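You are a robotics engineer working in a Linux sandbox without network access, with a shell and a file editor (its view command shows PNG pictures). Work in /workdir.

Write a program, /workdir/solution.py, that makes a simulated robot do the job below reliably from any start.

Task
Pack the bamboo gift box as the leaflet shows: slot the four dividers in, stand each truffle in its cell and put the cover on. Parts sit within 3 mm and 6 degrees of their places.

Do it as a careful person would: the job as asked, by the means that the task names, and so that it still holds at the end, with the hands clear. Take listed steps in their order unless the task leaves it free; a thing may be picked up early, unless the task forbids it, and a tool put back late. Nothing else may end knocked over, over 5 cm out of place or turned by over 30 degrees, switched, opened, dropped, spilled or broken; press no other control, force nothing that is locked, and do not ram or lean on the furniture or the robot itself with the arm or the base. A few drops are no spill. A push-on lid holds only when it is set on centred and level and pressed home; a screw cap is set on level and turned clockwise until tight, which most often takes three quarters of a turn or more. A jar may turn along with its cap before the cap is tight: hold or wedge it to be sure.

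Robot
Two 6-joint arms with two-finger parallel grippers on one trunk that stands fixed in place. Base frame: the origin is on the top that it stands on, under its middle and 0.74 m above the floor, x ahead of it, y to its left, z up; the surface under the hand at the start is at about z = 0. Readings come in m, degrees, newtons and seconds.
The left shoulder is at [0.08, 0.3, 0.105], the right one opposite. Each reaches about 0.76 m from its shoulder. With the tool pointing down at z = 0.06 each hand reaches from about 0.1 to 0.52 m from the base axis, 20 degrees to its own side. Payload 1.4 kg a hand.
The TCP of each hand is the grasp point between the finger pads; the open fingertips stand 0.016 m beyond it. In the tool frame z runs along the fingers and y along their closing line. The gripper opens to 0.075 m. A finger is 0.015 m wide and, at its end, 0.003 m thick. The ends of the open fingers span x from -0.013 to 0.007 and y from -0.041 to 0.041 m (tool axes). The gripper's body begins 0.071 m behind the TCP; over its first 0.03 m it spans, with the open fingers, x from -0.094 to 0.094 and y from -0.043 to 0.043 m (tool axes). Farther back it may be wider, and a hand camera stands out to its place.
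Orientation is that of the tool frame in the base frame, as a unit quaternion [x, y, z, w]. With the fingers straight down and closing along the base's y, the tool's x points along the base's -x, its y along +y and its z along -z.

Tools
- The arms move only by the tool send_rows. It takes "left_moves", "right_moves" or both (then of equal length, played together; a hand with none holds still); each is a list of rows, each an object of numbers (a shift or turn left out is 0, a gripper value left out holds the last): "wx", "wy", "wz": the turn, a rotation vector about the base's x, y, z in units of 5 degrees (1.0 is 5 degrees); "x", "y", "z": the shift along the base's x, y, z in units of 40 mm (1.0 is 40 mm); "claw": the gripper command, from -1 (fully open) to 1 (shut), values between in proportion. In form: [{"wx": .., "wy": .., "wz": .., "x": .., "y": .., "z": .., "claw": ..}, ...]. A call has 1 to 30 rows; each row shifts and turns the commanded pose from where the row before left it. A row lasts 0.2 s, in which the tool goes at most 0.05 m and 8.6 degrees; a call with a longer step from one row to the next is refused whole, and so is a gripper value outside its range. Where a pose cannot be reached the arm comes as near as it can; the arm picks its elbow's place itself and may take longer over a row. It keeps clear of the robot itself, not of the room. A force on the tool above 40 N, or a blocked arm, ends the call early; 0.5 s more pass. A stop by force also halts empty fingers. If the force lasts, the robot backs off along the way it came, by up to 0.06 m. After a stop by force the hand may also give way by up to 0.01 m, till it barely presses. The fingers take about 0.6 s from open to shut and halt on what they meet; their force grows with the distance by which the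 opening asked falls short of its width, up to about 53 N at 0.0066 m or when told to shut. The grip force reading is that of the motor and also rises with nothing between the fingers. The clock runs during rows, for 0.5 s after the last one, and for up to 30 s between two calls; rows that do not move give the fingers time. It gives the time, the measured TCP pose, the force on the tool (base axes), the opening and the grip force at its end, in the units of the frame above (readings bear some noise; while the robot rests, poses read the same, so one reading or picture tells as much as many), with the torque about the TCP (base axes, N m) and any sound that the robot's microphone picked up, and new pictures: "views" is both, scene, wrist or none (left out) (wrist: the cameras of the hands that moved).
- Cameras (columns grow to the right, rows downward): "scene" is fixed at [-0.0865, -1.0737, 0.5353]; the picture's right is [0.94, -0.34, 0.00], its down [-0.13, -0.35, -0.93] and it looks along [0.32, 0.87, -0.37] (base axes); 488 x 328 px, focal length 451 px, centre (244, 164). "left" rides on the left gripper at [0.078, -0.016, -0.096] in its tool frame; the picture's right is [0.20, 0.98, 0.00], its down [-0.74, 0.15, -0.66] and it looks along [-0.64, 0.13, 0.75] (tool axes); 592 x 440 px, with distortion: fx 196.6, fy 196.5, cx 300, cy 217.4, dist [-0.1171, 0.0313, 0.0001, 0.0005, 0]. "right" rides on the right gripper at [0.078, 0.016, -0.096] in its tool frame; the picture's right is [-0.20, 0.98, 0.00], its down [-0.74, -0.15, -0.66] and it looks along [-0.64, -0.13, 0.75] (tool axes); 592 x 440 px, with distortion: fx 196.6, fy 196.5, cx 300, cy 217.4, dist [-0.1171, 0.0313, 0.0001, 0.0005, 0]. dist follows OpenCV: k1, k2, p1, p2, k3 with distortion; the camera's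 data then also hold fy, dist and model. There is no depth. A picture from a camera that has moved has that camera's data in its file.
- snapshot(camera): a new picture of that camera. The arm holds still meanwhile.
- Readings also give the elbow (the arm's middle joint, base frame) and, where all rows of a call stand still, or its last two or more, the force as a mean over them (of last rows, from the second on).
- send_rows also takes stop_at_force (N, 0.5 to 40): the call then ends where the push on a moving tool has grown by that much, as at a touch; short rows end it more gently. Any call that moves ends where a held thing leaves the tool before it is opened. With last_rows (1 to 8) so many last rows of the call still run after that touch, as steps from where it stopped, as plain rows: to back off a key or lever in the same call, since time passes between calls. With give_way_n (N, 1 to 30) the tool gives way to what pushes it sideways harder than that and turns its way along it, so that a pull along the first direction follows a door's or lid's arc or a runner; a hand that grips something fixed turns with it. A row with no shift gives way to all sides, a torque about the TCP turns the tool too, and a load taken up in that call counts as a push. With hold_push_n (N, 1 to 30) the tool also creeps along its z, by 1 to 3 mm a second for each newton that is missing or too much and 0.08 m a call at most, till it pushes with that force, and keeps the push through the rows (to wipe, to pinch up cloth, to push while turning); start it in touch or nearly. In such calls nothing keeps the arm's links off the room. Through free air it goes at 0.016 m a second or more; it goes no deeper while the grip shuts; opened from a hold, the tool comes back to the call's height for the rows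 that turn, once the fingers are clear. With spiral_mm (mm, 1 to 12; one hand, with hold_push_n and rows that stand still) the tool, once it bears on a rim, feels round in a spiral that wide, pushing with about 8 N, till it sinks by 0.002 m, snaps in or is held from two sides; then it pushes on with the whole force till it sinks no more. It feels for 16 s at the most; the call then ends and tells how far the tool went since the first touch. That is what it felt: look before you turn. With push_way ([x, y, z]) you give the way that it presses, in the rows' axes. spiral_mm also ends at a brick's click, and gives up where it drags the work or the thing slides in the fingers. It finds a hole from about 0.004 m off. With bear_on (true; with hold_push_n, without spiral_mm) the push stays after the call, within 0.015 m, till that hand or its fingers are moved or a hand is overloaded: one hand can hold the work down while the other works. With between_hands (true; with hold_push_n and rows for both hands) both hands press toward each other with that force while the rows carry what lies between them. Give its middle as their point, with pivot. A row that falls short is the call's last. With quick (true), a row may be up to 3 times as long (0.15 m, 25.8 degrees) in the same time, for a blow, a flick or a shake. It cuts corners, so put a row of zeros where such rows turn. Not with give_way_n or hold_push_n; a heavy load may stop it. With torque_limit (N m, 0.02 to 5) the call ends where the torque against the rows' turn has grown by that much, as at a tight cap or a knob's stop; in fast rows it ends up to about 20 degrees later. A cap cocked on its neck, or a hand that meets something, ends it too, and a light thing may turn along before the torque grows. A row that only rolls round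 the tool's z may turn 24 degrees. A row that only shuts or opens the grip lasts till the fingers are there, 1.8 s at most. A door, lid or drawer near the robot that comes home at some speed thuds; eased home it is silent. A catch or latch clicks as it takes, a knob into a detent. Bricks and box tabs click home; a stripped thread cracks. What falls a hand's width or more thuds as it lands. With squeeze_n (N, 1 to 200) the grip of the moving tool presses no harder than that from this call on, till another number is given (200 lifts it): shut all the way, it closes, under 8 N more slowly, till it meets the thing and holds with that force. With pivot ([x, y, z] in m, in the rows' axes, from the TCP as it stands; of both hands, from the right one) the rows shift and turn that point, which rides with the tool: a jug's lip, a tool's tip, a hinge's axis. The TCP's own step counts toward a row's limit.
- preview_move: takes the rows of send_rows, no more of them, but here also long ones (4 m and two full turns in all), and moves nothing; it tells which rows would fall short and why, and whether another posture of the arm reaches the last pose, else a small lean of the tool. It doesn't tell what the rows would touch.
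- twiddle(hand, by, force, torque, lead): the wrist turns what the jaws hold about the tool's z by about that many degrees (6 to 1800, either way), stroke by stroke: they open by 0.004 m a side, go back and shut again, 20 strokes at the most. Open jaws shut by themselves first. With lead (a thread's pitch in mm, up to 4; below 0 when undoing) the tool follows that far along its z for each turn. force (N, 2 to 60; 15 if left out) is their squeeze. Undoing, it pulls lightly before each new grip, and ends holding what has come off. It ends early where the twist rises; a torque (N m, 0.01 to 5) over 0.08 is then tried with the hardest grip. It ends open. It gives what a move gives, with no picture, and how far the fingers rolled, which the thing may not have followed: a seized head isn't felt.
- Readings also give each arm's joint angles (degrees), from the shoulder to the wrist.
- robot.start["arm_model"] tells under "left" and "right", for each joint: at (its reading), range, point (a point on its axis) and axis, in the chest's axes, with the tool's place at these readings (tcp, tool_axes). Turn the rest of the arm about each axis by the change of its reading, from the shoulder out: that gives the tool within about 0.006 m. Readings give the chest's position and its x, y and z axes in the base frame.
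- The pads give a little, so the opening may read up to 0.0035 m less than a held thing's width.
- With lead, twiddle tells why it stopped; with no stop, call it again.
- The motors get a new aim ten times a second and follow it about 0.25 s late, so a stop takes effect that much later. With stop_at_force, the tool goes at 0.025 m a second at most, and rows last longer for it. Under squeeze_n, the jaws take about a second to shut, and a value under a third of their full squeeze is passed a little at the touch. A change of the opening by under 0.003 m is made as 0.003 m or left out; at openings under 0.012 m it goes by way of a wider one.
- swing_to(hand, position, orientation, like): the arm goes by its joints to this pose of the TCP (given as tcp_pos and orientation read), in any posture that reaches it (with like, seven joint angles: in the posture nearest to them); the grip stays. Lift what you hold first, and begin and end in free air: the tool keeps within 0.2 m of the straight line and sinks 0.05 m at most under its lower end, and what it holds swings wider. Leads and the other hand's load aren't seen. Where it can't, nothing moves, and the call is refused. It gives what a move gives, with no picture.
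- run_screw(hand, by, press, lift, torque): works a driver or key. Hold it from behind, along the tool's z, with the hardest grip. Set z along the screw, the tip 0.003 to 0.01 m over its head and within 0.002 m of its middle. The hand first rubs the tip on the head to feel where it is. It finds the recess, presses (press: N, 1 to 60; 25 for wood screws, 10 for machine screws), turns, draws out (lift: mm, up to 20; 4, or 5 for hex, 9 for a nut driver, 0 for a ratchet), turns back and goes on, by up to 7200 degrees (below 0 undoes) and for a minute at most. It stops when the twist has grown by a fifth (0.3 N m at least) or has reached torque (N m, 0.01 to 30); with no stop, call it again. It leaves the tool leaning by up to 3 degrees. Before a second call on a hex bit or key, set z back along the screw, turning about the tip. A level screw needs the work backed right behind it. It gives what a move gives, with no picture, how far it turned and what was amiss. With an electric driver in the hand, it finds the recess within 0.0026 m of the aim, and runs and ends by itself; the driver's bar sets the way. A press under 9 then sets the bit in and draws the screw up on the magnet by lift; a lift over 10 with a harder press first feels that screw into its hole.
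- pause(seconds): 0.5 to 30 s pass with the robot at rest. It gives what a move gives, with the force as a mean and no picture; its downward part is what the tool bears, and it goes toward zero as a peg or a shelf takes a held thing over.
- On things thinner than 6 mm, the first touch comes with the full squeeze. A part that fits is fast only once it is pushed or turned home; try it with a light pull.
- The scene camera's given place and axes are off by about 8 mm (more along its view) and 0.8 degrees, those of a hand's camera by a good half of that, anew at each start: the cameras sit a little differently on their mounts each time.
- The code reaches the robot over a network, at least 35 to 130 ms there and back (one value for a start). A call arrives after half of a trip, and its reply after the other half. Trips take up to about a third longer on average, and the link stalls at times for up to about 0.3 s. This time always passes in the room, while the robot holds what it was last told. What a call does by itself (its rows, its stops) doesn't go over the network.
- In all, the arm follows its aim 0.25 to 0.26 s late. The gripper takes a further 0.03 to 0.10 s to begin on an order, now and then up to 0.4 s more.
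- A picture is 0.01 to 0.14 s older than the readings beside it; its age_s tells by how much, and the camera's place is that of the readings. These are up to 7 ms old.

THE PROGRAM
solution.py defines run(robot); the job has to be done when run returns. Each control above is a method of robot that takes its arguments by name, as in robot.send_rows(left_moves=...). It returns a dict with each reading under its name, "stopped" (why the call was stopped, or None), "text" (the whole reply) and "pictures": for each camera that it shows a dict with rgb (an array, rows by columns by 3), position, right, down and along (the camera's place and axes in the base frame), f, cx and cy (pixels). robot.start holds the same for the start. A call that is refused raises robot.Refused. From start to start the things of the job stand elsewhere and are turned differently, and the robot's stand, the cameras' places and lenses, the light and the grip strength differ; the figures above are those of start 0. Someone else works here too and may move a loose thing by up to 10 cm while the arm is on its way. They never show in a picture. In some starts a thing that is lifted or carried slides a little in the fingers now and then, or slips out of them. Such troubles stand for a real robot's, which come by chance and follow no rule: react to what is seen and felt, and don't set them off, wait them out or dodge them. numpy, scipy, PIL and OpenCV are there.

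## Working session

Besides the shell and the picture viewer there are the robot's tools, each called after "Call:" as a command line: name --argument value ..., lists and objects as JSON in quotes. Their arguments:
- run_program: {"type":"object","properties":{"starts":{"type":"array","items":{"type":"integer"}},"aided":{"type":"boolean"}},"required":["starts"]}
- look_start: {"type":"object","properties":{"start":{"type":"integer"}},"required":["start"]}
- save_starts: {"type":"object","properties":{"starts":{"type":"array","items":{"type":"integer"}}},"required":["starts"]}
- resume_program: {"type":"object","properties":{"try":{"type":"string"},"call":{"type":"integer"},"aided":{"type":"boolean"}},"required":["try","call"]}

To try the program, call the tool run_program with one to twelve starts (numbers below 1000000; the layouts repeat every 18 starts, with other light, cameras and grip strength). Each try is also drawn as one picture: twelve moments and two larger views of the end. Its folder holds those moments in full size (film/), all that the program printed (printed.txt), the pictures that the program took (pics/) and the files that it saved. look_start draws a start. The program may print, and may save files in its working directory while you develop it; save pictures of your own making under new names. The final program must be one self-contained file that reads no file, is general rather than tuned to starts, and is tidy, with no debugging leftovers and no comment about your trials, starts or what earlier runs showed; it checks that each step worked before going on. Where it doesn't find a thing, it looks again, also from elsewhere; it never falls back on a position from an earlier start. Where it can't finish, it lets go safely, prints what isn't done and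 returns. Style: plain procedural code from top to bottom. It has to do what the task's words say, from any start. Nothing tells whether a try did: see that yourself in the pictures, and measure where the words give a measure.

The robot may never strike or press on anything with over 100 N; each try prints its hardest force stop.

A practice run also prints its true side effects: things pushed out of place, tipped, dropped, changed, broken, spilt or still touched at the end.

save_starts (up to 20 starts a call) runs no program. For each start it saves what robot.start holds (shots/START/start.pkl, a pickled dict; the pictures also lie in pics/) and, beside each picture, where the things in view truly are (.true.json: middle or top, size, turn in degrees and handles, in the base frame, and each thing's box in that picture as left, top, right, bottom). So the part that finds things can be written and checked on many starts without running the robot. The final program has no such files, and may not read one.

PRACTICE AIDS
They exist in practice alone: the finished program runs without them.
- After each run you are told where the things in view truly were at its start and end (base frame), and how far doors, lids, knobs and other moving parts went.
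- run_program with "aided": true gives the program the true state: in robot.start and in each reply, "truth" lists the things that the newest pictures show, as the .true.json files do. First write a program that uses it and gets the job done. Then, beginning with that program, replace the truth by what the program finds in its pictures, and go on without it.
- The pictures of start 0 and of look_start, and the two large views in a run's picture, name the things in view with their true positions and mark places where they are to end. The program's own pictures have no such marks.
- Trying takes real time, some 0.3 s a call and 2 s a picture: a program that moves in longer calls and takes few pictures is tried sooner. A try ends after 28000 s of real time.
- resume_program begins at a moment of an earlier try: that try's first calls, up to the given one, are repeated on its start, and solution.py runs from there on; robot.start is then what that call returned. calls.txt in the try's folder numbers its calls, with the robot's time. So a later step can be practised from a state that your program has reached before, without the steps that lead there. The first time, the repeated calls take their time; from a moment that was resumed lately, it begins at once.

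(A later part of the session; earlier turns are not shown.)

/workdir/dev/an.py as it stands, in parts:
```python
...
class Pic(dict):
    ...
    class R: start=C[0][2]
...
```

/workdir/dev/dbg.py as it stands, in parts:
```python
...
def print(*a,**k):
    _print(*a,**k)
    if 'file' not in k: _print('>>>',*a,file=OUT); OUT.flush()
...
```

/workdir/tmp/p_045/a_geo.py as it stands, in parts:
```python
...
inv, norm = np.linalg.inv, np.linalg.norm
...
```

```bash
cd /workdir; sed -n 1400,1840p solution.py
```

```text
            WORLD["slotted"] += 1
            return
        hold = lift_strip(hand, "box", shift(z=rise_now) @ seat, seat)
        insist(lambda: slot_in(hand, seat, hold), hand)


# ---------------------------------------------------------------- the truffles

CELLS = {(i, j): KINDS[abs(i) + abs(j)] for i in (-1, 0, 1) for j in (-1, 0, 1)}
WIDE, NARROW = 41 * MM, 31 * MM
CELL_YAWS = np.array([quarter * 90 + extra for quarter in range(4) for extra in (-15, 0, 15)]) * DEG
YAWS = np.arange(0, 360, 15) * DEG
# Where a truffle's middle lies in the tool's frame when it is taken round its waist, and when it is taken by its top.
BY_THE_WAIST, BY_THE_TOP = np.array([[-1.5, 0, 13.5], [-1.5, 0, 21.5]]) * MM
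# Heights are known to about this much at the box, and to twice as much elsewhere.
SLACK = 2 * MM


def cell_middle(cell):
    return np.array([cell[0] * PITCH, cell[1] * PITCH, FLOOR + HALF_HEIGHT])


def cell_of(truffle):
    return tuple(int(k) for k in np.round(apply(inv(place_of("box")), truffle["middle"])[:2] / PITCH))


def failures_at(truffle):
    return sum(norm(truffle["middle"] - place) < 20 * MM for place in WORLD["failed"])


def list_truffles(pictures):
    """Notes the truffles that are still to be packed, and the places where the table is bare."""
    found = [one for one in spot_truffles(pictures) if cell_of(one) not in WORLD["filled"]]
    found.sort(key=lambda one: 0.25 * failures_at(one) - one["score"])
    wanted = [kind for cell, kind in CELLS.items() if cell not in WORLD["filled"]]
    WORLD["loose"] = [one for kind in KINDS for one in [one for one in found if one["kind"] == kind][:wanted.count(kind)]]
    total = count = 0
    for picture in pictures:
        camera = camera_of(picture)
        colours, good, places = from_above(picture, camera, 0, (0.3, 0), 0.3, 10 * MM)
        weight = good / norm(places - camera[:3, 3], axis=-1) ** 4
        total, count = total + weight * (colours.mean(-1) > 0.65) * (np.abs(hues(colours)[0]) < 0.15), count + weight
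    WORLD["bare"] = places[cv2.erode(total / (count + 1), np.ones((7, 7)), borderValue=0) > 0.5]


def look_at(hand, truffle):
    """A picture near a truffle; one that lies in the box goes with the box."""
    if not in_box(truffle["middle"]):
        return look_about(hand)
    local = apply(inv(place_of("box")), truffle["middle"])
    picture = locate(hand, "box")
    truffle["middle"] = apply(place_of("box"), local)
    return picture


def look_down_on(place):
    """Brings the nearer hand to where its camera has a steep, clear view of a place, and gives that hand."""
    hand = nearer_hand(place)
    look_out(hand, np.clip(radius_of(hand, place) + 0.02, 0.16, 0.44), bearing_of(hand, place), 0.1)
    return hand


def inspect(truffle):
    """Looks down on a truffle, which shows best how it rests, and renews its place and those of its neighbours."""
    for _ in range(3):
        place = truffle["middle"]
        picture, truffle["score"] = look_at(look_down_on(place), truffle), 0
        for one in WORLD["loose"]:
            seen = norm(one["middle"] - place) < 0.08 and see_truffle(picture, one["kind"], one["middle"], 20 * MM)
            if seen and seen["score"] > 1.2 and cell_of(seen) not in WORLD["filled"]:
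                one.update(seen)
        if truffle["score"]:
            return
        others = [one["middle"] for one in WORLD["loose"] if one is not truffle]
        strays = [one for one in spot_truffles([picture]) if one["kind"] == truffle["kind"] and one["score"] > 1.2
                  and cell_of(one) not in WORLD["filled"] and all(norm(one["middle"] - other) > 25 * MM for other in others)]
        if not strays:
            break
        truffle.update(strays[0])
    raise Trouble("a %s truffle isn't where it was" % truffle["kind"])


def holds(leans, yaws, middle=BY_THE_WAIST):
    """Tool poses in a truffle's frame, for each lean and yaw."""
    return np.array([[pointing((0, 0, 0), yaw, lean) @ shift(*-middle) for yaw in yaws] for lean in leans])


def cell_costs(hand, cell, options):
    poses = place_of("box") @ shift(*cell_middle(cell)) @ options.reshape(-1, 4, 4)
    return awkwardness(hand, poses, from_over, NARROW).reshape(options.shape[:2])


def plan_pick(truffle, cell):
    """The hand, its pose, its way there and its opening; if it can be, such that the truffle goes straight to its cell.
    It is taken by its top only where there is no room round its waist, or where that has failed."""
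    leans = np.array([-32, -24, -12, 0, 8, 16, 24, 30, 36]) * DEG
    if is_lying(truffle["axis"]):
        leans = np.outer([1, -1], tilt_of(truffle["axis"]) - np.array([36, 28, 20, 0]) * DEG).ravel()
    aim, way, width, spare = truffle["middle"], from_behind, WIDE, 0
    if in_box(aim):
        local = apply(inv(place_of("box")), aim)
        aim = apply(place_of("box"), local + np.clip(cell_middle(cell_of(truffle)) - local, -1.5 * MM, 1.5 * MM))
        way, width, spare = from_over, NARROW, 3 * MM
    grasps = along(truffle["axis"], aim) @ np.array([holds(leans, YAWS), holds(leans, YAWS, BY_THE_TOP)])
    costs = np.array([awkwardness(hand, grasps.reshape(-1, 4, 4), way, width + spare, truffle) for hand in HANDS])
    onward = np.array([cell_costs(hand, cell, holds(leans, CELL_YAWS)).min(1) for hand in HANDS])
    onward = np.minimum(onward, 8) + 10 * ramp(np.abs(leans), 36 * DEG, 120 * DEG)
    costs = costs.reshape(-1, *grasps.shape[:3]) + onward[:, None, :, None]
    costs[:, 1] += -4 if failures_at(truffle) % 4 == 3 else 4
    for _ in range(120):
        at = easiest(costs, "take the %s truffle" % truffle["kind"])
        hand, grasp = HANDS[at[0]], grasps[at[1:]]
        if can_get_to(hand, grasp) and can_get_to(hand, way(grasp)):
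            return hand, grasp, way, width
        costs[at] = np.inf
    raise Trouble("the robot is in its own way at the %s truffle" % truffle["kind"])


def see_again(hand, truffle, reach, share=1):
    """Whether a new picture still shows the truffle. On the table, its place is corrected by a share of what that shows."""
    seen = see_truffle(look_at(hand, truffle), truffle["kind"], truffle["middle"], reach, truffle["axis"])
    if seen and in_box(truffle["middle"]):
        return norm(seen["middle"] - truffle["middle"]) < 5 * MM
    if seen and seen["score"] > 1.1:
        truffle["middle"] = truffle["middle"] + share * (seen["middle"] - truffle["middle"])
    return seen is not None


def take_gently(hand):
    """The fingers shut in hops of 3 to 4 mm and open by 3 mm; going to and fro, they creep up on a truffle and leave no dent."""
    arm, start = ARMS[hand], 28.4 * MM
    take(hand, "truffle", (20 * MM, 29 * MM), 200, 29 * MM)
    for count in range(80):
        if arm["width"] < start:
            grip(hand, arm["width"] + 3 * MM)
            continue
        grip(hand, min(arm["width"] - (2.7 if count < 20 else 3.2) * MM, 27.3 * MM), squeeze_n=1)
        if arm["force"] > 1.5 or arm["width"] < 20.5 * MM:
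            break
        start = min(start, arm["width"] + 2.5 * MM)
    check_hold()


def pick_truffle(truffle, cell):
    """Takes the truffle; gives the hand, its lean against the truffle and the truffle's middle in the tool's frame."""
    hand, grasp, way, width = plan_pick(truffle, cell)
    hold = shift(*-truffle["middle"]) @ grasp
    travel(hand, way(way(grasp)))
    grip(hand, width)
    move(hand, eased(hand, shift(z=12 * MM) @ way(grasp)), 3 * MM, 20 * MM)
    sightings = see_again(hand, truffle, 20 * MM)
    for step, reach in ((way(hold), 10 * MM), ((way(hold) + hold) / 2, 6 * MM), (hold, 5 * MM)):
        for share in (1, 1 / 2, 1 / 3):
            if not move(hand, shift(*truffle["middle"]) @ step, MM, 8 * MM) or presses(hand):
                raise Trouble("the %s hand met something" % hand)
            sightings += see_again(hand, truffle, reach, share)
            if off_by(hand, shift(*truffle["middle"]) @ step) < 2 * MM:
                break
        if not sightings:
            raise Trouble("a %s truffle has moved" % truffle["kind"])
        if off_by(hand, shift(*truffle["middle"]) @ step) > 5 * MM:
            raise Trouble("the %s hand doesn't get to a truffle" % hand)
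    held = inv(tool_pose(hand)) @ along(truffle["axis"], truffle["middle"] + (not in_box(truffle["middle"])) * SLACK * UP)
    take_gently(hand)
    move(hand, way(tool_pose(hand)), stride=10 * MM)
    check_hold()
    WORLD["loose"] = [one for one in WORLD["loose"] if one is not truffle]
    return hand, np.arctan2(-held[0, 2], -held[2, 2]), held[:3, 3] * [1, 0, 1]


def see_in_cell(picture, cell):
    """The truffle in a cell, or None, and how far it is from standing in the cell's middle."""
    middle = apply(place_of("box"), cell_middle(cell))
    seen = see_truffle(picture, CELLS[cell], middle, 12 * MM)
    return seen, norm((seen["middle"] - middle)[:2]) if seen and not is_lying(seen["axis"]) else np.inf


def set_in_cell(hand, options, cell):
    """Lowers the truffle till it bears on the floor, again if that is off the cell's middle, and lets it go."""
    goal = shift(*cell_middle(cell) - SLACK * UP) @ options[easiest(cell_costs(hand, cell, options), "reach the cell")]
    travel(hand, place_of("box") @ goal)
    locate(hand, "box")
    close_in(hand, "box", shift(z=32 * MM) @ goal, 1.5 * MM)
    lead = np.zeros(3)
    for allowed in np.array([1.2, 1.4, 1.6, 1.9, 2.2]) * MM:
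        check_hold()
        close_in(hand, "box", shift(*lead + 6 * MM * UP) @ goal, 1.2 * MM, 6 * MM)
        for deeper in (0, MM, 2 * MM):
            move(hand, place_of("box") @ shift(*lead - deeper * UP) @ goal, stride=2 * MM)
            if (tool_pose(hand) - goal)[2, 3] < 1.3 * MM or presses(hand):
                break
        locate(hand, "box")
        miss = (goal - inv(place_of("box")) @ tool_pose(hand))[:3, 3] * [1, 1, 0]
        if norm(miss) < allowed:
            break
        lead += miss / 2
    let_go(hand, NARROW)
    WORLD["filled"].add(cell)
    WORLD["checked"].clear()
    move(hand, from_over(tool_pose(hand)), stride=8 * MM)


def check_cell(cell, allowed):
    """Looks down into a filled cell; a truffle that doesn't stand in its middle is noted as loose again."""
    seen, off = see_in_cell(locate(look_down_on(apply(place_of("box"), cell_middle(cell))), "box"), cell)
    if seen and off < min(allowed + 0.15 * MM * failures_at(seen), 2.9 * MM):
        return
    WORLD["filled"].remove(cell)
    if not seen:
        WORLD["loose"] = []
        raise Trouble("a %s truffle isn't to be seen in its cell" % CELLS[cell])
    WORLD["failed"].append(seen["middle"])
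    WORLD["loose"].append(seen)


def set_aside(hand, kind, lean, middle):
    """Sets the truffle on the bare table where both hands can get at it, as nearly upright as the hand can lean."""
    spots = WORLD["bare"] + HALF_HEIGHT * UP
    far = np.maximum(*[radius_of(one, spots) for one in HANDS])
    spots = spots[np.argsort(10 * ramp(far, 0.4, 0.6) + 5 * ramp(room_at(spots), 80 * MM, 25 * MM) + 3 * ramp(spots[:, 0], 0.2, 0.1))]
    reachable = np.clip(lean, -33 * DEG, 38 * DEG)
    for spot in spots[:200:10]:
        poses = shift(*spot + 5 * MM * ramp(abs(lean - reachable), 0, 20 * DEG) * UP) @ holds([reachable], YAWS, middle)[0]
        costs = awkwardness(hand, poses, from_over, WIDE)
        pose = poses[costs.argmin()]
        if np.isfinite(costs.min()) and can_get_to(hand, pose):
            travel(hand, pose)
            move(hand, from_over(pose), 2 * MM, 20 * MM)
            look_about(hand)
            check_hold()
            move(hand, pose, stride=5 * MM)
            let_go(hand, WIDE)
            move(hand, eased(hand, from_behind(tool_pose(hand))), stride=10 * MM)
            WORLD["loose"].append(dict(kind=kind, middle=spot, axis=UP))
            return
    raise Trouble("there is no room to set a truffle down")


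def put_truffle():
    """Brings one truffle to its cell, or to a place from which it can get there."""
    if not WORLD["loose"]:
        pictures = survey("left") + survey("right") + [visit("right", "box")]
        study(pictures, "slate")
        list_truffles(pictures)
    if not WORLD["loose"]:
        raise Trouble("no more truffles are to be found")
    truffle = min(WORLD["loose"], key=lambda one: (not in_box(one["middle"]), failures_at(one), "score" in one, one["middle"][1]))
    try:
        inspect(truffle)
        cell = min((cell for cell, kind in CELLS.items() if kind == truffle["kind"] and cell not in WORLD["filled"]),
                   key=lambda cell: (cell != cell_of(truffle), radius_of("right", apply(place_of("box"), cell_middle(cell)))))
        hand, lean, middle = pick_truffle(truffle, cell)
        options = holds([lean], CELL_YAWS, middle)
        if cell_costs(hand, cell, options).min() < 9:
            insist(lambda: set_in_cell(hand, options, cell), hand)
            check_cell(cell, 1.8 * MM)
        else:
            set_aside(hand, truffle["kind"], lean, middle)
    except Trouble:
        if failures_at(truffle) or not any(one is truffle and one.get("score") for one in WORLD["loose"]):
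            WORLD["loose"] = []
        WORLD["failed"].append(truffle["middle"])
        raise


def check_cells():
    """When all the truffles are in, looks at each of them once more."""
    visit(nearer_hand(place_of("box")[:3, 3]), "box")
    for cell in sorted(set(CELLS) - WORLD["checked"], key=lambda cell: apply(place_of("box"), cell_middle(cell))[1]):
        check_cell(cell, 2.3 * MM)
        WORLD["checked"] |= {cell} & WORLD["filled"]


# ---------------------------------------------------------------- the cover
# The cover's frame lies in the middle of its lower edge.

KNOB_GRIP, CARRY = 46 * MM, 0.125
COVER_CORNERS = np.array([(x, y, 0) for x in (-84, 84) for y in (-84, 84)]) * MM
QUARTERS = np.array([shift(yaw=quarter * np.pi / 2) for quarter in range(4)])


def cover_costs(hand, place, hold):
    """The cost of setting the cover down at a place, for each quarter turn."""
    return awkwardness(hand, place @ QUARTERS @ hold, lambda poses: shift(z=45 * MM) @ poses, 30 * MM, "cover")


def see_cover(picture, guess):
    """The cover's pose in the camera's frame near a guess, or None."""
    pivot = adjoint(shift(z=KNOB_GRIP + 5 * MM))
    for scale in (1, 3):
        spread = pivot @ np.diag(scale * np.r_[[3 * MM] * 3, 3 * DEG, 3 * DEG, 5 * DEG]) ** 2 @ pivot.T
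        seen, support, _ = track(picture, guess, COVER, spread)
        if support > 0.52:
            return seen
    return None


def held_cover(picture, hold):
    """The tool's pose in the frame of the cover that it holds."""
    check_hold()
    eye = ARMS[picture["hand"]]["eye"]
    seen = see_cover(picture, inv(hold @ eye))
    if seen is None:
        raise Trouble("the cover isn't to be seen in the hand")
    return inv(eye @ seen)


def cover_is_home(hand):
    """Whether all corners of the cover are down on the ledge of the box."""
    picture = visit(hand, "box")
    seat = expect(picture, "box")[0] @ shift(z=FLOOR)
    seen = see_cover(picture, seat)
    return seen is not None and np.abs(apply(inv(seat) @ seen, COVER_CORNERS) - COVER_CORNERS).max() < 9 * MM


def lift_cover(hand):
    """Takes the cover by its knob, and gives the tool's pose in its frame. After trouble it goes back to its first place."""
    first, seat = WORLD.setdefault("cover_place", place_of("cover")), place_of("box") @ shift(z=FLOOR)
    options = np.array([pointing((0, 0, KNOB_GRIP), yaw, lean * DEG) @ shift(z=-16 * MM)
                        for lean in (0, 10, 18, 24, 30, 36) for yaw in YAWS])
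    costs = awkwardness(hand, place_of("cover") @ options, from_behind, WIDE, "cover", COVER_TOP)
    for k in np.flatnonzero(np.isfinite(costs)):
        costs[k] += cover_costs(hand, seat, options[k]).min()
        if WORLD["cover"] != "off":
            costs[k] += min(cover_costs(hand, first, options[k]).min(), 20)
    hold = options[easiest(costs, "carry the cover to the box")]
    travel(hand, place_of("cover") @ from_behind(hold), 0.11)
    grip(hand, WIDE)
    close_in(hand, "cover", from_behind(hold), 2 * MM)
    close_in(hand, "cover", hold, 1.2 * MM, 6 * MM)
    take(hand, "cover", (8 * MM, 26 * MM), 25)
    check_hold()
    height = CARRY + place_of("cover")[2, 3] / 2
    WORLD["cover"], WORLD["state"][PLACES["cover"]] = "lifted", untwist(first)
    WORLD["taken"]["pose"] = first @ QUARTERS[cover_costs(hand, first, hold).argmin()] @ hold
    level = raised(tool_pose(hand), height)
    rise(hand, height)
    check_hold()
    move(hand, eased(hand, drawn_in(hand, level)), stride=25 * MM)
    return held_cover(look(hand), hold)


def lower_cover(hand, hold):
    """Lowers the cover that the hand holds over the walls of the box, watching that no corner stays behind."""
    seat = shift(z=FLOOR)
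    seat = seat @ QUARTERS[easiest(cover_costs(hand, place_of("box") @ seat, hold), "reach the box with the cover")]
    travel(hand, place_of("box") @ seat @ hold, CARRY)
    check_hold()
    hold = held_cover(locate(hand, "box"), hold)
    for height, within in ((45, 2), (30, 1), (22, 0.7), (14, 1), (7, 2), (-0.5, 3)):
        picture = close_in(hand, "box", shift(z=height * MM) @ seat @ hold, within * MM, 6 * MM)
        hold = held_cover(picture, hold)
        if height < 20 and apply(tool_pose(hand) @ inv(hold), COVER_CORNERS)[:, 2].max() > FLOOR + (height + 5) * MM:
            raise Trouble("the cover doesn't go down over the box")


def put_cover():
    """Puts the cover on, or sees that it is home. One that lies across the box is taken off, to look at the truffles again."""
    hand = nearer_hand(WORLD.get("cover_place", place_of("cover"))[:3, 3])
    if WORLD["cover"] == "on" and cover_is_home(hand):
        WORLD["cover"] = "home"
        return
    visit(hand, "cover")
    truffles = apply(inv(place_of("cover")) @ place_of("box"), [cell_middle(cell) for cell in CELLS])
    hold = lift_cover(hand)
    if np.abs(truffles[:, :2]).max(1).min() < 0.11:
        WORLD["checked"].clear()
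        raise Trouble("the cover lay across the box")
    WORLD["cover"] = "on"
    insist(lambda: lower_cover(hand, hold), hand, CARRY)
    let_go(hand, WIDE)
    move(hand, eased(hand, from_behind(tool_pose(hand))), stride=10 * MM)
    rise(hand, CARRY)


# ---------------------------------------------------------------- the job

def look_around():
    """Finds all the things, and learns from them how each arm truly sits."""
    pictures, needed = [], ("box", "stand", "cover")
    for hand in HANDS:
        own = survey(hand)
        find_fingertips(own)
        study(own, "slate")
        for name in needed:
            if (name == "box" or name not in WORLD["found"]) and not study(own, name):
                study(survey(hand), name)
        pictures += own
        WORLD["leaflet"] = leaflet_at(*search("leaflet", pictures)[0][1:])
    for name in needed:
        if name not in WORLD["found"]:
            raise Trouble("the %s is not to be found" % name)
    list_truffles(pictures)


def next_step():
    if WORLD["slotted"] < len(STAND_SLOTS):
        return put_divider
    if len(WORLD["filled"]) < len(CELLS):
        return put_truffle
    return check_cells if len(WORLD["checked"]) < len(CELLS) else put_cover


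def pack():
    """Takes the steps in their order; after trouble it lets go and starts the step afresh."""
    turns_left = {put_divider: 10, put_truffle: 45, check_cells: 12, put_cover: 8}
    while WORLD["cover"] != "home":
        step = next_step()
        if not turns_left[step]:
            raise Trouble("a step has failed too often")
        turns_left[step] -= 1
        try:
            step()
        except (Trouble, WORLD["robot"].Refused) as trouble:
            print("Starting a step afresh, as", trouble)
            give_back()


def run(robot):
    set_up(robot)
    try:
        look_around()
        pack()
    except (Trouble, robot.Refused) as trouble:
        print("Giving up, as", trouble)
    try:
        give_back()
        for hand in HANDS:
            park(hand)
    except (Trouble, robot.Refused) as trouble:
        print("The hands aren't drawn back, as", trouble)
    if WORLD["cover"] == "home":
        print("The box is packed.")
    else:
        print("Not done: %d of the dividers, %d of the truffles and the cover."
              % (len(STAND_SLOTS) - WORLD["slotted"], len(CELLS) - len(WORLD["filled"])))
```

Call:
run_program --starts '[108,109,110,111,112,113]'

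```text
start 108: the program ran to its end; ended at 1211 s after 955 calls; force stops 0; side effects: none; picture: runs/046_start108/film.png
truly, at the start (base frame, m): bamboo gift box middle [0.339, 0.043, 0.013], turned -87.0 degrees; notched divider middle [0.2, 0.262, 0.021], turned -73.0 degrees; notched divider middle [0.234, 0.273, 0.021], turned -73.0 degrees; notched divider middle [0.269, 0.283, 0.021], turned -73.0 degrees; dark chocolate truffle middle [0.204, -0.243, 0.017], turned -31.0 degrees; dark chocolate truffle middle [0.464, -0.185, 0.014], turned 113.0 degrees; dark chocolate truffle middle [0.234, -0.354, 0.014], turned -91.0 degrees; dark chocolate truffle middle [0.335, -0.145, 0.02], turned 39.0 degrees; white chocolate truffle middle [0.479, 0.048, 0.014], turned 141.0 degrees; white chocolate truffle middle [0.128, 0.104, 0.014], turned 115.0 degrees; white chocolate truffle middle [0.465, -0.251, 0.014], turned -39.0 degrees; white chocolate truffle middle [0.491, -0.315, 0.014], turned 110.0 degrees; pink chocolate truffle middle [0.075, -0.068, 0.014], turned -19.0 degrees; clear box cover middle [0.594, 0.335, 0.03], turned 100.0 degrees; slate board middle [0.315, -0.168, 0.003], turned -95.0 degrees; divider stand middle [0.217, 0.267, 0.01], turned -73.0 degrees
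truly, at the end (base frame, m): bamboo gift box middle [0.34, 0.044, 0.013], turned -87.0 degrees; notched divider middle [0.338, 0.068, 0.017], turned 3.0 degrees; notched divider middle [0.342, 0.019, 0.017], turned 3.0 degrees; notched divider middle [0.315, 0.043, 0.017], turned -86.0 degrees; notched divider middle [0.364, 0.046, 0.017], turned -86.0 degrees; dark chocolate truffle middle [0.391, -0.003, 0.022], turned -161.0 degrees; dark chocolate truffle middle [0.288, 0.089, 0.022], turned -168.0 degrees; dark chocolate truffle middle [0.294, -0.008, 0.022], turned -114.0 degrees; dark chocolate truffle middle [0.385, 0.096, 0.022], turned 103.0 degrees; white chocolate truffle middle [0.338, 0.093, 0.022], turned 172.0 degrees; white chocolate truffle middle [0.389, 0.047, 0.022], turned -167.0 degrees; white chocolate truffle middle [0.29, 0.041, 0.022], turned -96.0 degrees; white chocolate truffle middle [0.343, -0.006, 0.022], turned -110.0 degrees; pink chocolate truffle middle [0.34, 0.045, 0.022], turned -147.0 degrees; clear box cover middle [0.341, 0.043, 0.038], turned 93.0 degrees; divider stand middle [0.223, 0.269, 0.01], turned -72.0 degrees
Starting a step afresh, as a white truffle isn't where it was
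The box is packed.

start 109: the program ran to its end; ended at 1013 s after 878 calls; force stops 0; side effects: none; picture: runs/046_start109/film.png
truly, at the start (base frame, m): bamboo gift box middle [0.219, -0.056, 0.013], turned -92.0 degrees; notched divider middle [0.155, 0.186, 0.021], turned -95.0 degrees; notched divider middle [0.191, 0.183, 0.021], turned -95.0 degrees; notched divider middle [0.227, 0.179, 0.021], turned -95.0 degrees; notched divider middle [0.262, 0.176, 0.021], turned -95.0 degrees; dark chocolate truffle middle [0.171, -0.232, 0.014], turned -12.0 degrees; dark chocolate truffle middle [0.376, -0.084, 0.014], turned 92.0 degrees; dark chocolate truffle middle [0.462, -0.107, 0.014], turned 56.0 degrees; white chocolate truffle middle [0.399, 0.003, 0.014], turned -58.0 degrees; white chocolate truffle middle [0.397, -0.223, 0.02], turned -114.0 degrees; white chocolate truffle middle [0.432, -0.416, 0.014], turned -113.0 degrees; white chocolate truffle middle [0.491, -0.244, 0.014], turned 83.0 degrees; pink chocolate truffle middle [0.362, -0.301, 0.02], turned -130.0 degrees; clear box cover middle [0.496, 0.253, 0.03], turned 103.0 degrees; slate board middle [0.333, -0.27, 0.003], turned -90.0 degrees; divider stand middle [0.209, 0.181, 0.01], turned -95.0 degrees
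truly, at the end (base frame, m): bamboo gift box middle [0.219, -0.055, 0.013], turned -92.0 degrees; notched divider middle [0.218, -0.079, 0.017], turned -2.0 degrees; notched divider middle [0.22, -0.03, 0.017], turned -2.0 degrees; notched divider middle [0.194, -0.053, 0.017], turned -92.0 degrees; notched divider middle [0.244, -0.056, 0.017], turned -92.0 degrees; dark chocolate truffle middle [0.168, -0.101, 0.022], turned -60.0 degrees; dark chocolate truffle middle [0.265, -0.107, 0.022], turned -29.0 degrees; dark chocolate truffle middle [0.27, -0.008, 0.022], turned 151.0 degrees; dark chocolate truffle middle [0.171, -0.005, 0.022], turned 23.0 degrees; white chocolate truffle middle [0.221, -0.007, 0.022], turned -120.0 degrees; white chocolate truffle middle [0.268, -0.057, 0.022], turned -41.0 degrees; white chocolate truffle middle [0.217, -0.105, 0.022], turned -13.0 degrees; white chocolate truffle middle [0.171, -0.053, 0.022], turned 169.0 degrees; pink chocolate truffle middle [0.22, -0.055, 0.022], turned -46.0 degrees; clear box cover middle [0.219, -0.056, 0.038], turned 88.0 degrees; slate board middle [0.333, -0.27, 0.003], turned -90.0 degrees
The box is packed.

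start 110: the program ran to its end; ended at 1017 s after 889 calls; force stops 0; side effects: none; picture: runs/046_start110/film.png
truly, at the start (base frame, m): bamboo gift box middle [0.253, 0.01, 0.013], turned -162.0 degrees; notched divider middle [0.239, 0.218, 0.021], turned -89.0 degrees; notched divider middle [0.275, 0.219, 0.021], turned -89.0 degrees; notched divider middle [0.311, 0.22, 0.021], turned -89.0 degrees; notched divider middle [0.347, 0.221, 0.021], turned -89.0 degrees; dark chocolate truffle middle [0.142, -0.233, 0.014], turned -42.0 degrees; dark chocolate truffle middle [0.334, -0.264, 0.02], turned 66.0 degrees; dark chocolate truffle middle [0.262, -0.326, 0.017], turned 124.0 degrees; dark chocolate truffle middle [0.142, -0.293, 0.014], turned 25.0 degrees; white chocolate truffle middle [0.415, -0.195, 0.02], turned 169.0 degrees; white chocolate truffle middle [0.488, -0.22, 0.014], turned 118.0 degrees; white chocolate truffle middle [0.203, -0.269, 0.014], turned 88.0 degrees; white chocolate truffle middle [0.445, 0.07, 0.014], turned 163.0 degrees; pink chocolate truffle middle [0.44, 0.021, 0.014], turned 107.0 degrees; clear box cover middle [0.567, 0.283, 0.03], turned 81.0 degrees; slate board middle [0.333, -0.22, 0.003], turned -90.0 degrees
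truly, at the end (base frame, m): bamboo gift box middle [0.254, 0.009, 0.013], turned -162.0 degrees; notched divider middle [0.246, 0.032, 0.017], turned 18.0 degrees; notched divider middle [0.261, -0.014, 0.017], turned 18.0 degrees; notched divider middle [0.277, 0.016, 0.017], turned -73.0 degrees; notched divider middle [0.23, 0.001, 0.017], turned -73.0 degrees; dark chocolate truffle middle [0.284, 0.07, 0.022], turned -115.0 degrees; dark chocolate truffle middle [0.315, -0.023, 0.022], turned 84.0 degrees; dark chocolate truffle middle [0.223, -0.053, 0.022], turned -175.0 degrees; dark chocolate truffle middle [0.193, 0.04, 0.022], turned 72.0 degrees; white chocolate truffle middle [0.238, 0.055, 0.022], turned 173.0 degrees; white chocolate truffle middle [0.268, -0.038, 0.022], turned 16.0 degrees; white chocolate truffle middle [0.206, -0.007, 0.022], turned 105.0 degrees; white chocolate truffle middle [0.299, 0.023, 0.022], turned -158.0 degrees; pink chocolate truffle middle [0.252, 0.009, 0.022], turned -16.0 degrees; clear box cover middle [0.253, 0.008, 0.038], turned 18.0 degrees; divider stand middle [0.292, 0.22, 0.01], turned -89.0 degrees
Starting a step afresh, as a pink truffle has moved
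The box is packed.

start 111: the program ran to its end; ended at 1411 s after 1202 calls; force stops 0; side effects: none; picture: runs/046_start111/film.png
truly, at the start (base frame, m): bamboo gift box middle [0.354, -0.019, 0.013], turned -89.0 degrees; notched divider middle [0.231, 0.199, 0.021], turned -98.0 degrees; notched divider middle [0.267, 0.194, 0.021], turned -98.0 degrees; notched divider middle [0.302, 0.189, 0.021], turned -98.0 degrees; notched divider middle [0.338, 0.184, 0.021], turned -98.0 degrees; dark chocolate truffle middle [0.47, -0.234, 0.014], turned 48.0 degrees; dark chocolate truffle middle [0.189, 0.033, 0.014], turned 21.0 degrees; dark chocolate truffle middle [0.328, -0.381, 0.013], turned -160.0 degrees; dark chocolate truffle middle [0.282, -0.313, 0.02], turned 46.0 degrees; white chocolate truffle middle [0.125, 0.029, 0.014], turned -109.0 degrees; white chocolate truffle middle [0.16, -0.295, 0.014], turned 8.0 degrees; white chocolate truffle middle [0.409, -0.409, 0.014], turned 22.0 degrees; white chocolate truffle middle [0.199, -0.142, 0.014], turned 12.0 degrees; pink chocolate truffle middle [0.281, -0.257, 0.02], turned -131.0 degrees; clear box cover middle [0.569, 0.282, 0.03], turned -57.0 degrees; slate board middle [0.333, -0.27, 0.003], turned -90.0 degrees
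truly, at the end (base frame, m): bamboo gift box middle [0.355, -0.018, 0.013], turned -88.0 degrees; notched divider middle [0.356, -0.043, 0.017], turned 2.0 degrees; notched divider middle [0.355, 0.006, 0.017], turned 2.0 degrees; notched divider middle [0.38, -0.018, 0.017], turned -88.0 degrees; notched divider middle [0.331, -0.019, 0.017], turned -88.0 degrees; dark chocolate truffle middle [0.402, 0.033, 0.022], turned -106.0 degrees; dark chocolate truffle middle [0.405, -0.065, 0.022], turned 38.0 degrees; dark chocolate truffle middle [0.307, -0.069, 0.022], turned -14.0 degrees; dark chocolate truffle middle [0.306, 0.029, 0.022], turned 47.0 degrees; white chocolate truffle middle [0.404, -0.017, 0.022], turned 178.0 degrees; white chocolate truffle middle [0.356, -0.067, 0.022], turned 41.0 degrees; white chocolate truffle middle [0.308, -0.02, 0.022], turned 133.0 degrees; white chocolate truffle middle [0.354, 0.032, 0.022], turned 59.0 degrees; pink chocolate truffle middle [0.356, -0.018, 0.022], turned -144.0 degrees; clear box cover middle [0.355, -0.018, 0.038], turned -88.0 degrees; slate board middle [0.333, -0.27, 0.003], turned -90.0 degrees
Trying again, as the divider doesn't go down into its slots
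Trying again, as the divider doesn't go down into its slots
Starting a step afresh, as a dark truffle has moved
Starting a step afresh, as row 15 steps farther than a row can; nothing moved
The box is packed.

start 112: the program ran to its end; ended at 1069 s after 892 calls; force stops 0; side effects: none; picture: runs/046_start112/film.png
truly, at the start (base frame, m): bamboo gift box middle [0.323, 0.081, 0.013], turned -89.0 degrees; notched divider middle [0.225, 0.321, 0.021], turned -94.0 degrees; notched divider middle [0.261, 0.319, 0.021], turned -94.0 degrees; notched divider middle [0.297, 0.316, 0.021], turned -94.0 degrees; notched divider middle [0.333, 0.314, 0.021], turned -94.0 degrees; dark chocolate truffle middle [0.461, 0.044, 0.014], turned 67.0 degrees; dark chocolate truffle middle [0.404, -0.067, 0.014], turned -96.0 degrees; dark chocolate truffle middle [0.447, 0.149, 0.014], turned 149.0 degrees; dark chocolate truffle middle [0.159, 0.016, 0.014], turned 40.0 degrees; white chocolate truffle middle [0.213, -0.176, 0.02], turned -133.0 degrees; white chocolate truffle middle [0.309, -0.29, 0.02], turned -139.0 degrees; white chocolate truffle middle [0.343, -0.045, 0.014], turned -93.0 degrees; pink chocolate truffle middle [0.47, -0.021, 0.014], turned -24.0 degrees; clear box cover middle [0.533, 0.431, 0.03], turned 179.0 degrees; divider stand middle [0.279, 0.318, 0.01], turned -94.0 degrees; slate board middle [0.278, -0.215, 0.003], turned -103.0 degrees
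truly, at the end (base frame, m): bamboo gift box middle [0.322, 0.081, 0.013], turned -89.0 degrees; notched divider middle [0.322, 0.056, 0.017], turned -179.0 degrees; notched divider middle [0.322, 0.106, 0.017], turned -179.0 degrees; notched divider middle [0.298, 0.081, 0.017], turned 90.0 degrees; notched divider middle [0.346, 0.082, 0.017], turned 91.0 degrees; dark chocolate truffle middle [0.272, 0.13, 0.022], turned -7.0 degrees; dark chocolate truffle middle [0.274, 0.031, 0.022], turned -77.0 degrees; dark chocolate truffle middle [0.371, 0.131, 0.022], turned 165.0 degrees; dark chocolate truffle middle [0.372, 0.033, 0.022], turned 116.0 degrees; white chocolate truffle middle [0.37, 0.082, 0.022], turned 7.0 degrees; white chocolate truffle middle [0.321, 0.032, 0.022], turned -137.0 degrees; white chocolate truffle middle [0.323, 0.131, 0.022], turned -106.0 degrees; white chocolate truffle middle [0.273, 0.081, 0.022], turned 48.0 degrees; pink chocolate truffle middle [0.323, 0.081, 0.022], turned 39.0 degrees; clear box cover middle [0.323, 0.08, 0.038], turned -179.0 degrees; divider stand middle [0.282, 0.317, 0.01], turned -95.0 degrees
Starting a step afresh, as the cover isn't between the fingers
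Starting a step afresh, as the cover isn't between the fingers
Starting a step afresh, as the cover isn't between the fingers
The box is packed.

start 113: the program ran to its end; ended at 1033 s after 853 calls; force stops 0; side effects: none; picture: runs/046_start113/film.png
truly, at the start (base frame, m): 
truly, at the end (base frame, m): bamboo gift box middle [0.225, 0.07, 0.013], turned -74.0 degrees; notched divider middle [0.231, 0.046, 0.017], turned -164.0 degrees; notched divider middle [0.219, 0.093, 0.017], turned -164.0 degrees; notched divider middle [0.249, 0.076, 0.017], turned 106.0 degrees; notched divider middle [0.202, 0.063, 0.017], turned 106.0 degrees; dark chocolate truffle middle [0.165, 0.104, 0.022], turned -116.0 degrees; dark chocolate truffle middle [0.192, 0.01, 0.022], turned 89.0 degrees; dark chocolate truffle middle [0.286, 0.035, 0.022], turned 136.0 degrees; dark chocolate truffle middle [0.26, 0.13, 0.022], turned 177.0 degrees; white chocolate truffle middle [0.213, 0.117, 0.022], turned 99.0 degrees; white chocolate truffle middle [0.271, 0.083, 0.022], turned 122.0 degrees; white chocolate truffle middle [0.238, 0.023, 0.022], turned -59.0 degrees; white chocolate truffle middle [0.179, 0.055, 0.022], turned 4.0 degrees; pink chocolate truffle middle [0.225, 0.069, 0.022], turned 124.0 degrees; clear box cover middle [0.226, 0.07, 0.038], turned -74.0 degrees; divider stand middle [0.315, 0.299, 0.01], turned -89.0 degrees
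Starting a step afresh, as the truffle isn't between the fingers
Starting a step afresh, as a pink truffle isn't where it was
The box is packed.
```

```bash
cd /workdir; ls runs/046_start111 | head; ls runs/046_start111/pics | wc -l; head -5 runs/046_start111/calls.txt | cut -c1-300; grep -n -i -B6 -A4 'refus\|farther' runs/046_start111/calls.txt | cut -c1-260 | head -40
```

```text
calls.txt
film
film.png
pics
printed.txt
solution.py
628
1 2.6 s send_rows
2 4.2 s send_rows
3 4.3 s snapshot
4 5.9 s send_rows
5 7.9 s send_rows
```

View /workdir/runs/046_start112/film.png

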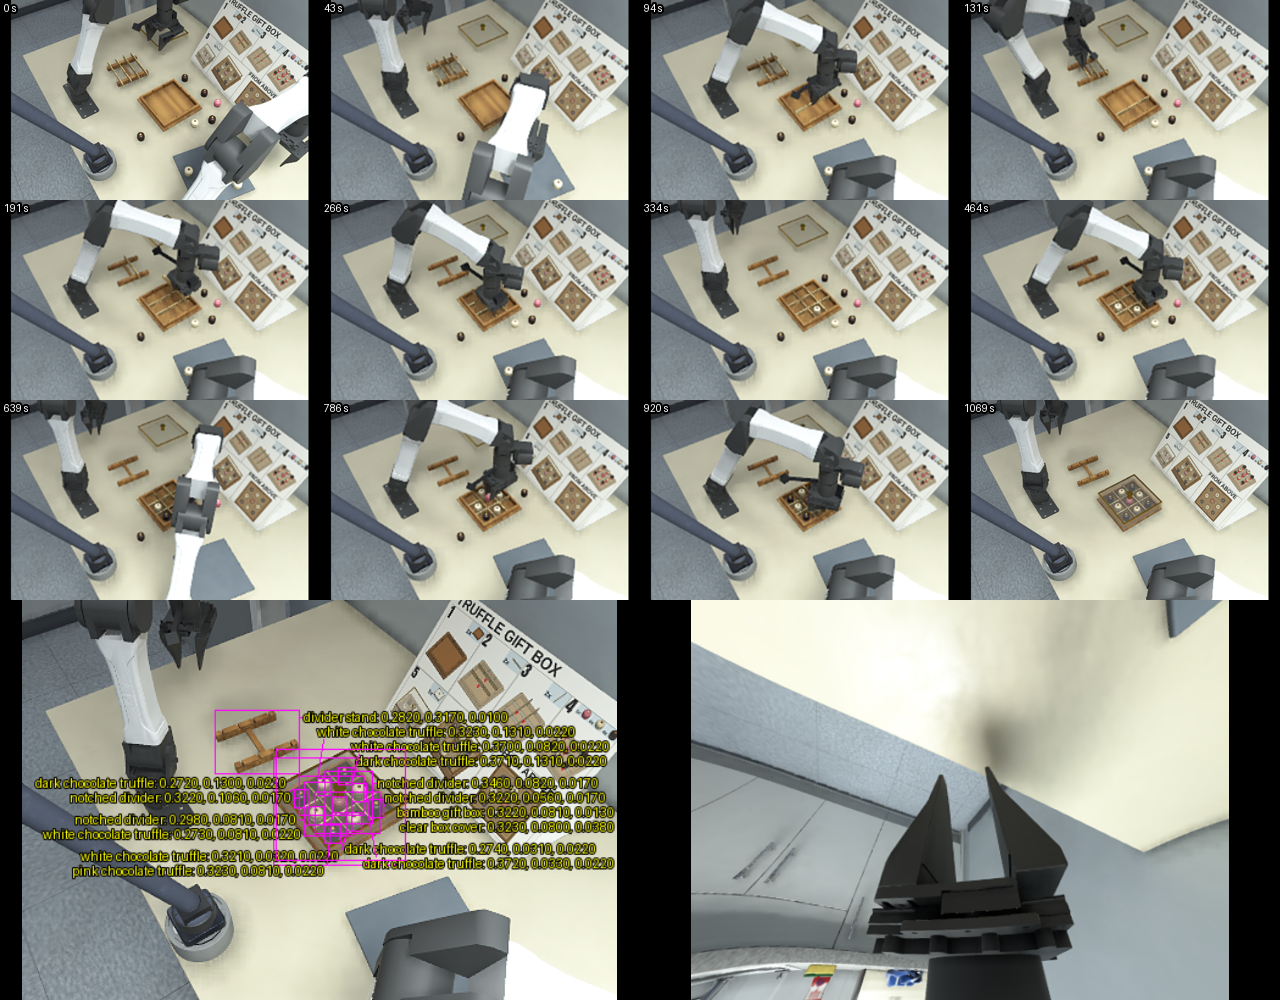

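```bash
cd /workdir; cat > tmp/off.py <<'EOF'
import re,sys,numpy as np
for line in sys.stdin:
    if 'gift box' not in line: continue
    tag=line.split(':')[0]
    th=[(n.strip(),np.array(eval(p))*1000,float(t)) for n,p,t in re.findall(r'([a-z ]+) middle (\[[^\]]*\]), turned (-?[\d.]+)',line)]
    b=[t for t in th if 'gift box' in t[0]][0]
    a=np.radians(b[2]); R=np.array([[np.cos(a),np.sin(a)],[-np.sin(a),np.cos(a)]])
    out={'div':[], 'tr':[], 'cov':[]}; kinds=[]
    for n,p,t in th:
        l=R@(p-b[1])[:2]; da=(t-b[2]+45)%90-45
        if 'notched' in n:
            s=np.sort(np.abs(l)); out['div'].append((round(float(np.hypot(s[0],s[1]-24.5)),1),da,int(p[2])))
        elif 'truffle' in n:
            c=np.round(l/49); out['tr'].append(round(float(np.linalg.norm(l-49*c)),1)); kinds.append(('pink','white','dark')[int(min(2,abs(c).sum()))] in n and round(p[2])==22)
        elif 'cover' in n: out['cov'].append((round(float(np.linalg.norm(l)),1),da,int(p[2])))
    print(tag,'div max',max(d[0] for d in out['div']),max(abs(d[1]) for d in out['div']),{d[2] for d in out['div']},len(out['div']),'| truffles',sorted(out['tr'])[::-1],all(kinds),len(kinds),'| cover',out['cov'])
EOF
python tmp/off.py <<'EOF'
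108: bamboo gift box middle [0.34, 0.044, 0.013], turned -87.0 degrees; notched divider middle [0.338, 0.068, 0.017], turned 3.0 degrees; notched divider middle [0.342, 0.019, 0.017], turned 3.0 degrees; notched divider middle [0.315, 0.043, 0.017], turned -86.0 degrees; notched divider middle [0.364, 0.046, 0.017], turned -86.0 degrees; dark chocolate truffle middle [0.391, -0.003, 0.022], turned -161.0 degrees; dark chocolate truffle middle [0.288, 0.089, 0.022], turned -168.0 degrees; dark chocolate truffle middle [0.294, -0.008, 0.022], turned -114.0 degrees; dark chocolate truffle middle [0.385, 0.096, 0.022], turned 103.0 degrees; white chocolate truffle middle [0.338, 0.093, 0.022], turned 172.0 degrees; white chocolate truffle middle [0.389, 0.047, 0.022], turned -167.0 degrees; white chocolate truffle middle [0.29, 0.041, 0.022], turned -96.0 degrees; white chocolate truffle middle [0.343, -0.006, 0.022], turned -110.0 degrees; pink chocolate truffle middle [0.34, 0.045, 0.022], turned -147.0 degrees; clear box cover middle [0.341, 0.043, 0.038], turned 93.0 degrees
109: bamboo gift box middle [0.219, -0.055, 0.013], turned -92.0 degrees; notched divider middle [0.218, -0.079, 0.017], turned -2.0 degrees; notched divider middle [0.22, -0.03, 0.017], turned -2.0 degrees; notched divider middle [0.194, -0.053, 0.017], turned -92.0 degrees; notched divider middle [0.244, -0.056, 0.017], turned -92.0 degrees; dark chocolate truffle middle [0.168, -0.101, 0.022], turned -60.0 degrees; dark chocolate truffle middle [0.265, -0.107, 0.022], turned -29.0 degrees; dark chocolate truffle middle [0.27, -0.008, 0.022], turned 151.0 degrees; dark chocolate truffle middle [0.171, -0.005, 0.022], turned 23.0 degrees; white chocolate truffle middle [0.221, -0.007, 0.022], turned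 -120.0 degrees; white chocolate truffle middle [0.268, -0.057, 0.022], turned -41.0 degrees; white chocolate truffle middle [0.217, -0.105, 0.022], turned -13.0 degrees; white chocolate truffle middle [0.171, -0.053, 0.022], turned 169.0 degrees; pink chocolate truffle middle [0.22, -0.055, 0.022], turned -46.0 degrees; clear box cover middle [0.219, -0.056, 0.038], turned 88.0 degrees
110: bamboo gift box middle [0.254, 0.009, 0.013], turned -162.0 degrees; notched divider middle [0.246, 0.032, 0.017], turned 18.0 degrees; notched divider middle [0.261, -0.014, 0.017], turned 18.0 degrees; notched divider middle [0.277, 0.016, 0.017], turned -73.0 degrees; notched divider middle [0.23, 0.001, 0.017], turned -73.0 degrees; dark chocolate truffle middle [0.284, 0.07, 0.022], turned -115.0 degrees; dark chocolate truffle middle [0.315, -0.023, 0.022], turned 84.0 degrees; dark chocolate truffle middle [0.223, -0.053, 0.022], turned -175.0 degrees; dark chocolate truffle middle [0.193, 0.04, 0.022], turned 72.0 degrees; white chocolate truffle middle [0.238, 0.055, 0.022], turned 173.0 degrees; white chocolate truffle middle [0.268, -0.038, 0.022], turned 16.0 degrees; white chocolate truffle middle [0.206, -0.007, 0.022], turned 105.0 degrees; white chocolate truffle middle [0.299, 0.023, 0.022], turned -158.0 degrees; pink chocolate truffle middle [0.252, 0.009, 0.022], turned -16.0 degrees; clear box cover middle [0.253, 0.008, 0.038], turned 18.0 degrees
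111: bamboo gift box middle [0.355, -0.018, 0.013], turned -88.0 degrees; notched divider middle [0.356, -0.043, 0.017], turned 2.0 degrees; notched divider middle [0.355, 0.006, 0.017], turned 2.0 degrees; notched divider middle [0.38, -0.018, 0.017], turned -88.0 degrees; notched divider middle [0.331, -0.019, 0.017], turned -88.0 degrees; dark chocolate truffle middle [0.402, 0.033, 0.022], turned -106.0 degrees; dark chocolate truffle middle [0.405, -0.065, 0.022], turned 38.0 degrees; dark chocolate truffle middle [0.307, -0.069, 0.022], turned -14.0 degrees; dark chocolate truffle middle [0.306, 0.029, 0.022], turned 47.0 degrees; white chocolate truffle middle [0.404, -0.017, 0.022], turned 178.0 degrees; white chocolate truffle middle [0.356, -0.067, 0.022], turned 41.0 degrees; white chocolate truffle middle [0.308, -0.02, 0.022], turned 133.0 degrees; white chocolate truffle middle [0.354, 0.032, 0.022], turned 59.0 degrees; pink chocolate truffle middle [0.356, -0.018, 0.022], turned -144.0 degrees; clear box cover middle [0.355, -0.018, 0.038], turned -88.0 degrees
112: bamboo gift box middle [0.322, 0.081, 0.013], turned -89.0 degrees; notched divider middle [0.322, 0.056, 0.017], turned -179.0 degrees; notched divider middle [0.322, 0.106, 0.017], turned -179.0 degrees; notched divider middle [0.298, 0.081, 0.017], turned 90.0 degrees; notched divider middle [0.346, 0.082, 0.017], turned 91.0 degrees; dark chocolate truffle middle [0.272, 0.13, 0.022], turned -7.0 degrees; dark chocolate truffle middle [0.274, 0.031, 0.022], turned -77.0 degrees; dark chocolate truffle middle [0.371, 0.131, 0.022], turned 165.0 degrees; dark chocolate truffle middle [0.372, 0.033, 0.022], turned 116.0 degrees; white chocolate truffle middle [0.37, 0.082, 0.022], turned 7.0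 degrees; white chocolate truffle middle [0.321, 0.032, 0.022], turned -137.0 degrees; white chocolate truffle middle [0.323, 0.131, 0.022], turned -106.0 degrees; white chocolate truffle middle [0.273, 0.081, 0.022], turned 48.0 degrees; pink chocolate truffle middle [0.323, 0.081, 0.022], turned 39.0 degrees; clear box cover middle [0.323, 0.08, 0.038], turned -179.0 degrees
113: bamboo gift box middle [0.225, 0.07, 0.013], turned -74.0 degrees; notched divider middle [0.231, 0.046, 0.017], turned -164.0 degrees; notched divider middle [0.219, 0.093, 0.017], turned -164.0 degrees; notched divider middle [0.249, 0.076, 0.017], turned 106.0 degrees; notched divider middle [0.202, 0.063, 0.017], turned 106.0 degrees; dark chocolate truffle middle [0.165, 0.104, 0.022], turned -116.0 degrees; dark chocolate truffle middle [0.192, 0.01, 0.022], turned 89.0 degrees; dark chocolate truffle middle [0.286, 0.035, 0.022], turned 136.0 degrees; dark chocolate truffle middle [0.26, 0.13, 0.022], turned 177.0 degrees; white chocolate truffle middle [0.213, 0.117, 0.022], turned 99.0 degrees; white chocolate truffle middle [0.271, 0.083, 0.022], turned 122.0 degrees; white chocolate truffle middle [0.238, 0.023, 0.022], turned -59.0 degrees; white chocolate truffle middle [0.179, 0.055, 0.022], turned 4.0 degrees; pink chocolate truffle middle [0.225, 0.069, 0.022], turned 124.0 degrees; clear box cover middle [0.226, 0.07, 0.038], turned -74.0 degrees
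EOF
ls runs/046_start112/pics | grep png | tail -42 | tr '\n' ' '; cat tmp/v3.py; cat runs/046_start112/printed.txt; grep -v 'send_rows$\|snapshot$\|preview_move$' runs/046_start111/calls.txt | head
```

```text
108 div max 0.9 1.0 {17} 4 | truffles [1.5, 1.5, 1.2, 1.2, 1.0, 0.8, 0.6, 0.6, 0.4] True 9 | cover [(1.4, 0.0, 38)]
109 div max 1.3 0.0 {17} 4 | truffles [1.8, 1.3, 1.1, 1.0, 1.0, 1.0, 1.0, 0.4, 0.3] True 9 | cover [(1.0, 0.0, 38)]
110 div max 0.8 1.0 {17} 4 | truffles [2.0, 2.0, 1.6, 1.6, 1.2, 1.0, 0.9, 0.9, 0.5] True 9 | cover [(1.4, 0.0, 38)]
111 div max 1.0 0.0 {17} 4 | truffles [2.0, 1.7, 1.3, 1.0, 0.8, 0.7, 0.7, 0.7, 0.4] True 9 | cover [(0.0, 0.0, 38)]
112 div max 0.8 1.0 {17} 4 | truffles [2.1, 1.9, 1.0, 1.0, 0.9, 0.9, 0.9, 0.2, 0.2] True 9 | cover [(1.4, 0.0, 38)]
113 div max 0.9 0.0 {17} 4 | truffles [1.9, 1.5, 1.5, 1.5, 1.2, 1.0, 0.9, 0.7, 0.5] True 9 | cover [(1.0, 0.0, 38)]
800_left.png 803_left.png 808_left.png 810_left.png 813_left.png 815_left.png 817_left.png 819_left.png 821_left.png 823_left.png 825_left.png 827_left.png 829_left.png 831_left.png 835_left.png 837_left.png 839_left.png 842_left.png 844_left.png 857_left.png 865_left.png 870_left.png 872_left.png 884_left.png 888_left.png 891_left.png 896_left.png 906_left.png 908_left.png 912_left.png 916_left.png 920_left.png 922_left.png 925_left.png 928_left.png 930_left.png 932_left.png 934_left.png 937_left.png 939_left.png 941_left.png 946_left.png exec(open('/workdir/dev/an.py').read())
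L=load(sys.argv[1]); ims=[]
for k in map(int,sys.argv[2:]):
    e=L[k]; p=e['pic']; WORLD['state']=e['state']; ARMS[e['hand']]['eye']=e['eye']; mask_hand(p)
    im=masked(p)[0:335].copy(); cv2.putText(im,f"{k} {e['tag']} t{e['time']}",(4,14),0,.5,(255,0,0)); ims.append(im)
while len(ims)%2: ims.append(ims[0]*0)
cv2.imwrite('/workdir/tmp/m.png',np.vstack([np.hstack(ims[i:i+2]) for i in range(0,len(ims),2)])[...,::-1])
Starting a step afresh, as the cover isn't between the fingers
Starting a step afresh, as the cover isn't between the fingers
Starting a step afresh, as the cover isn't between the fingers
The box is packed.
```

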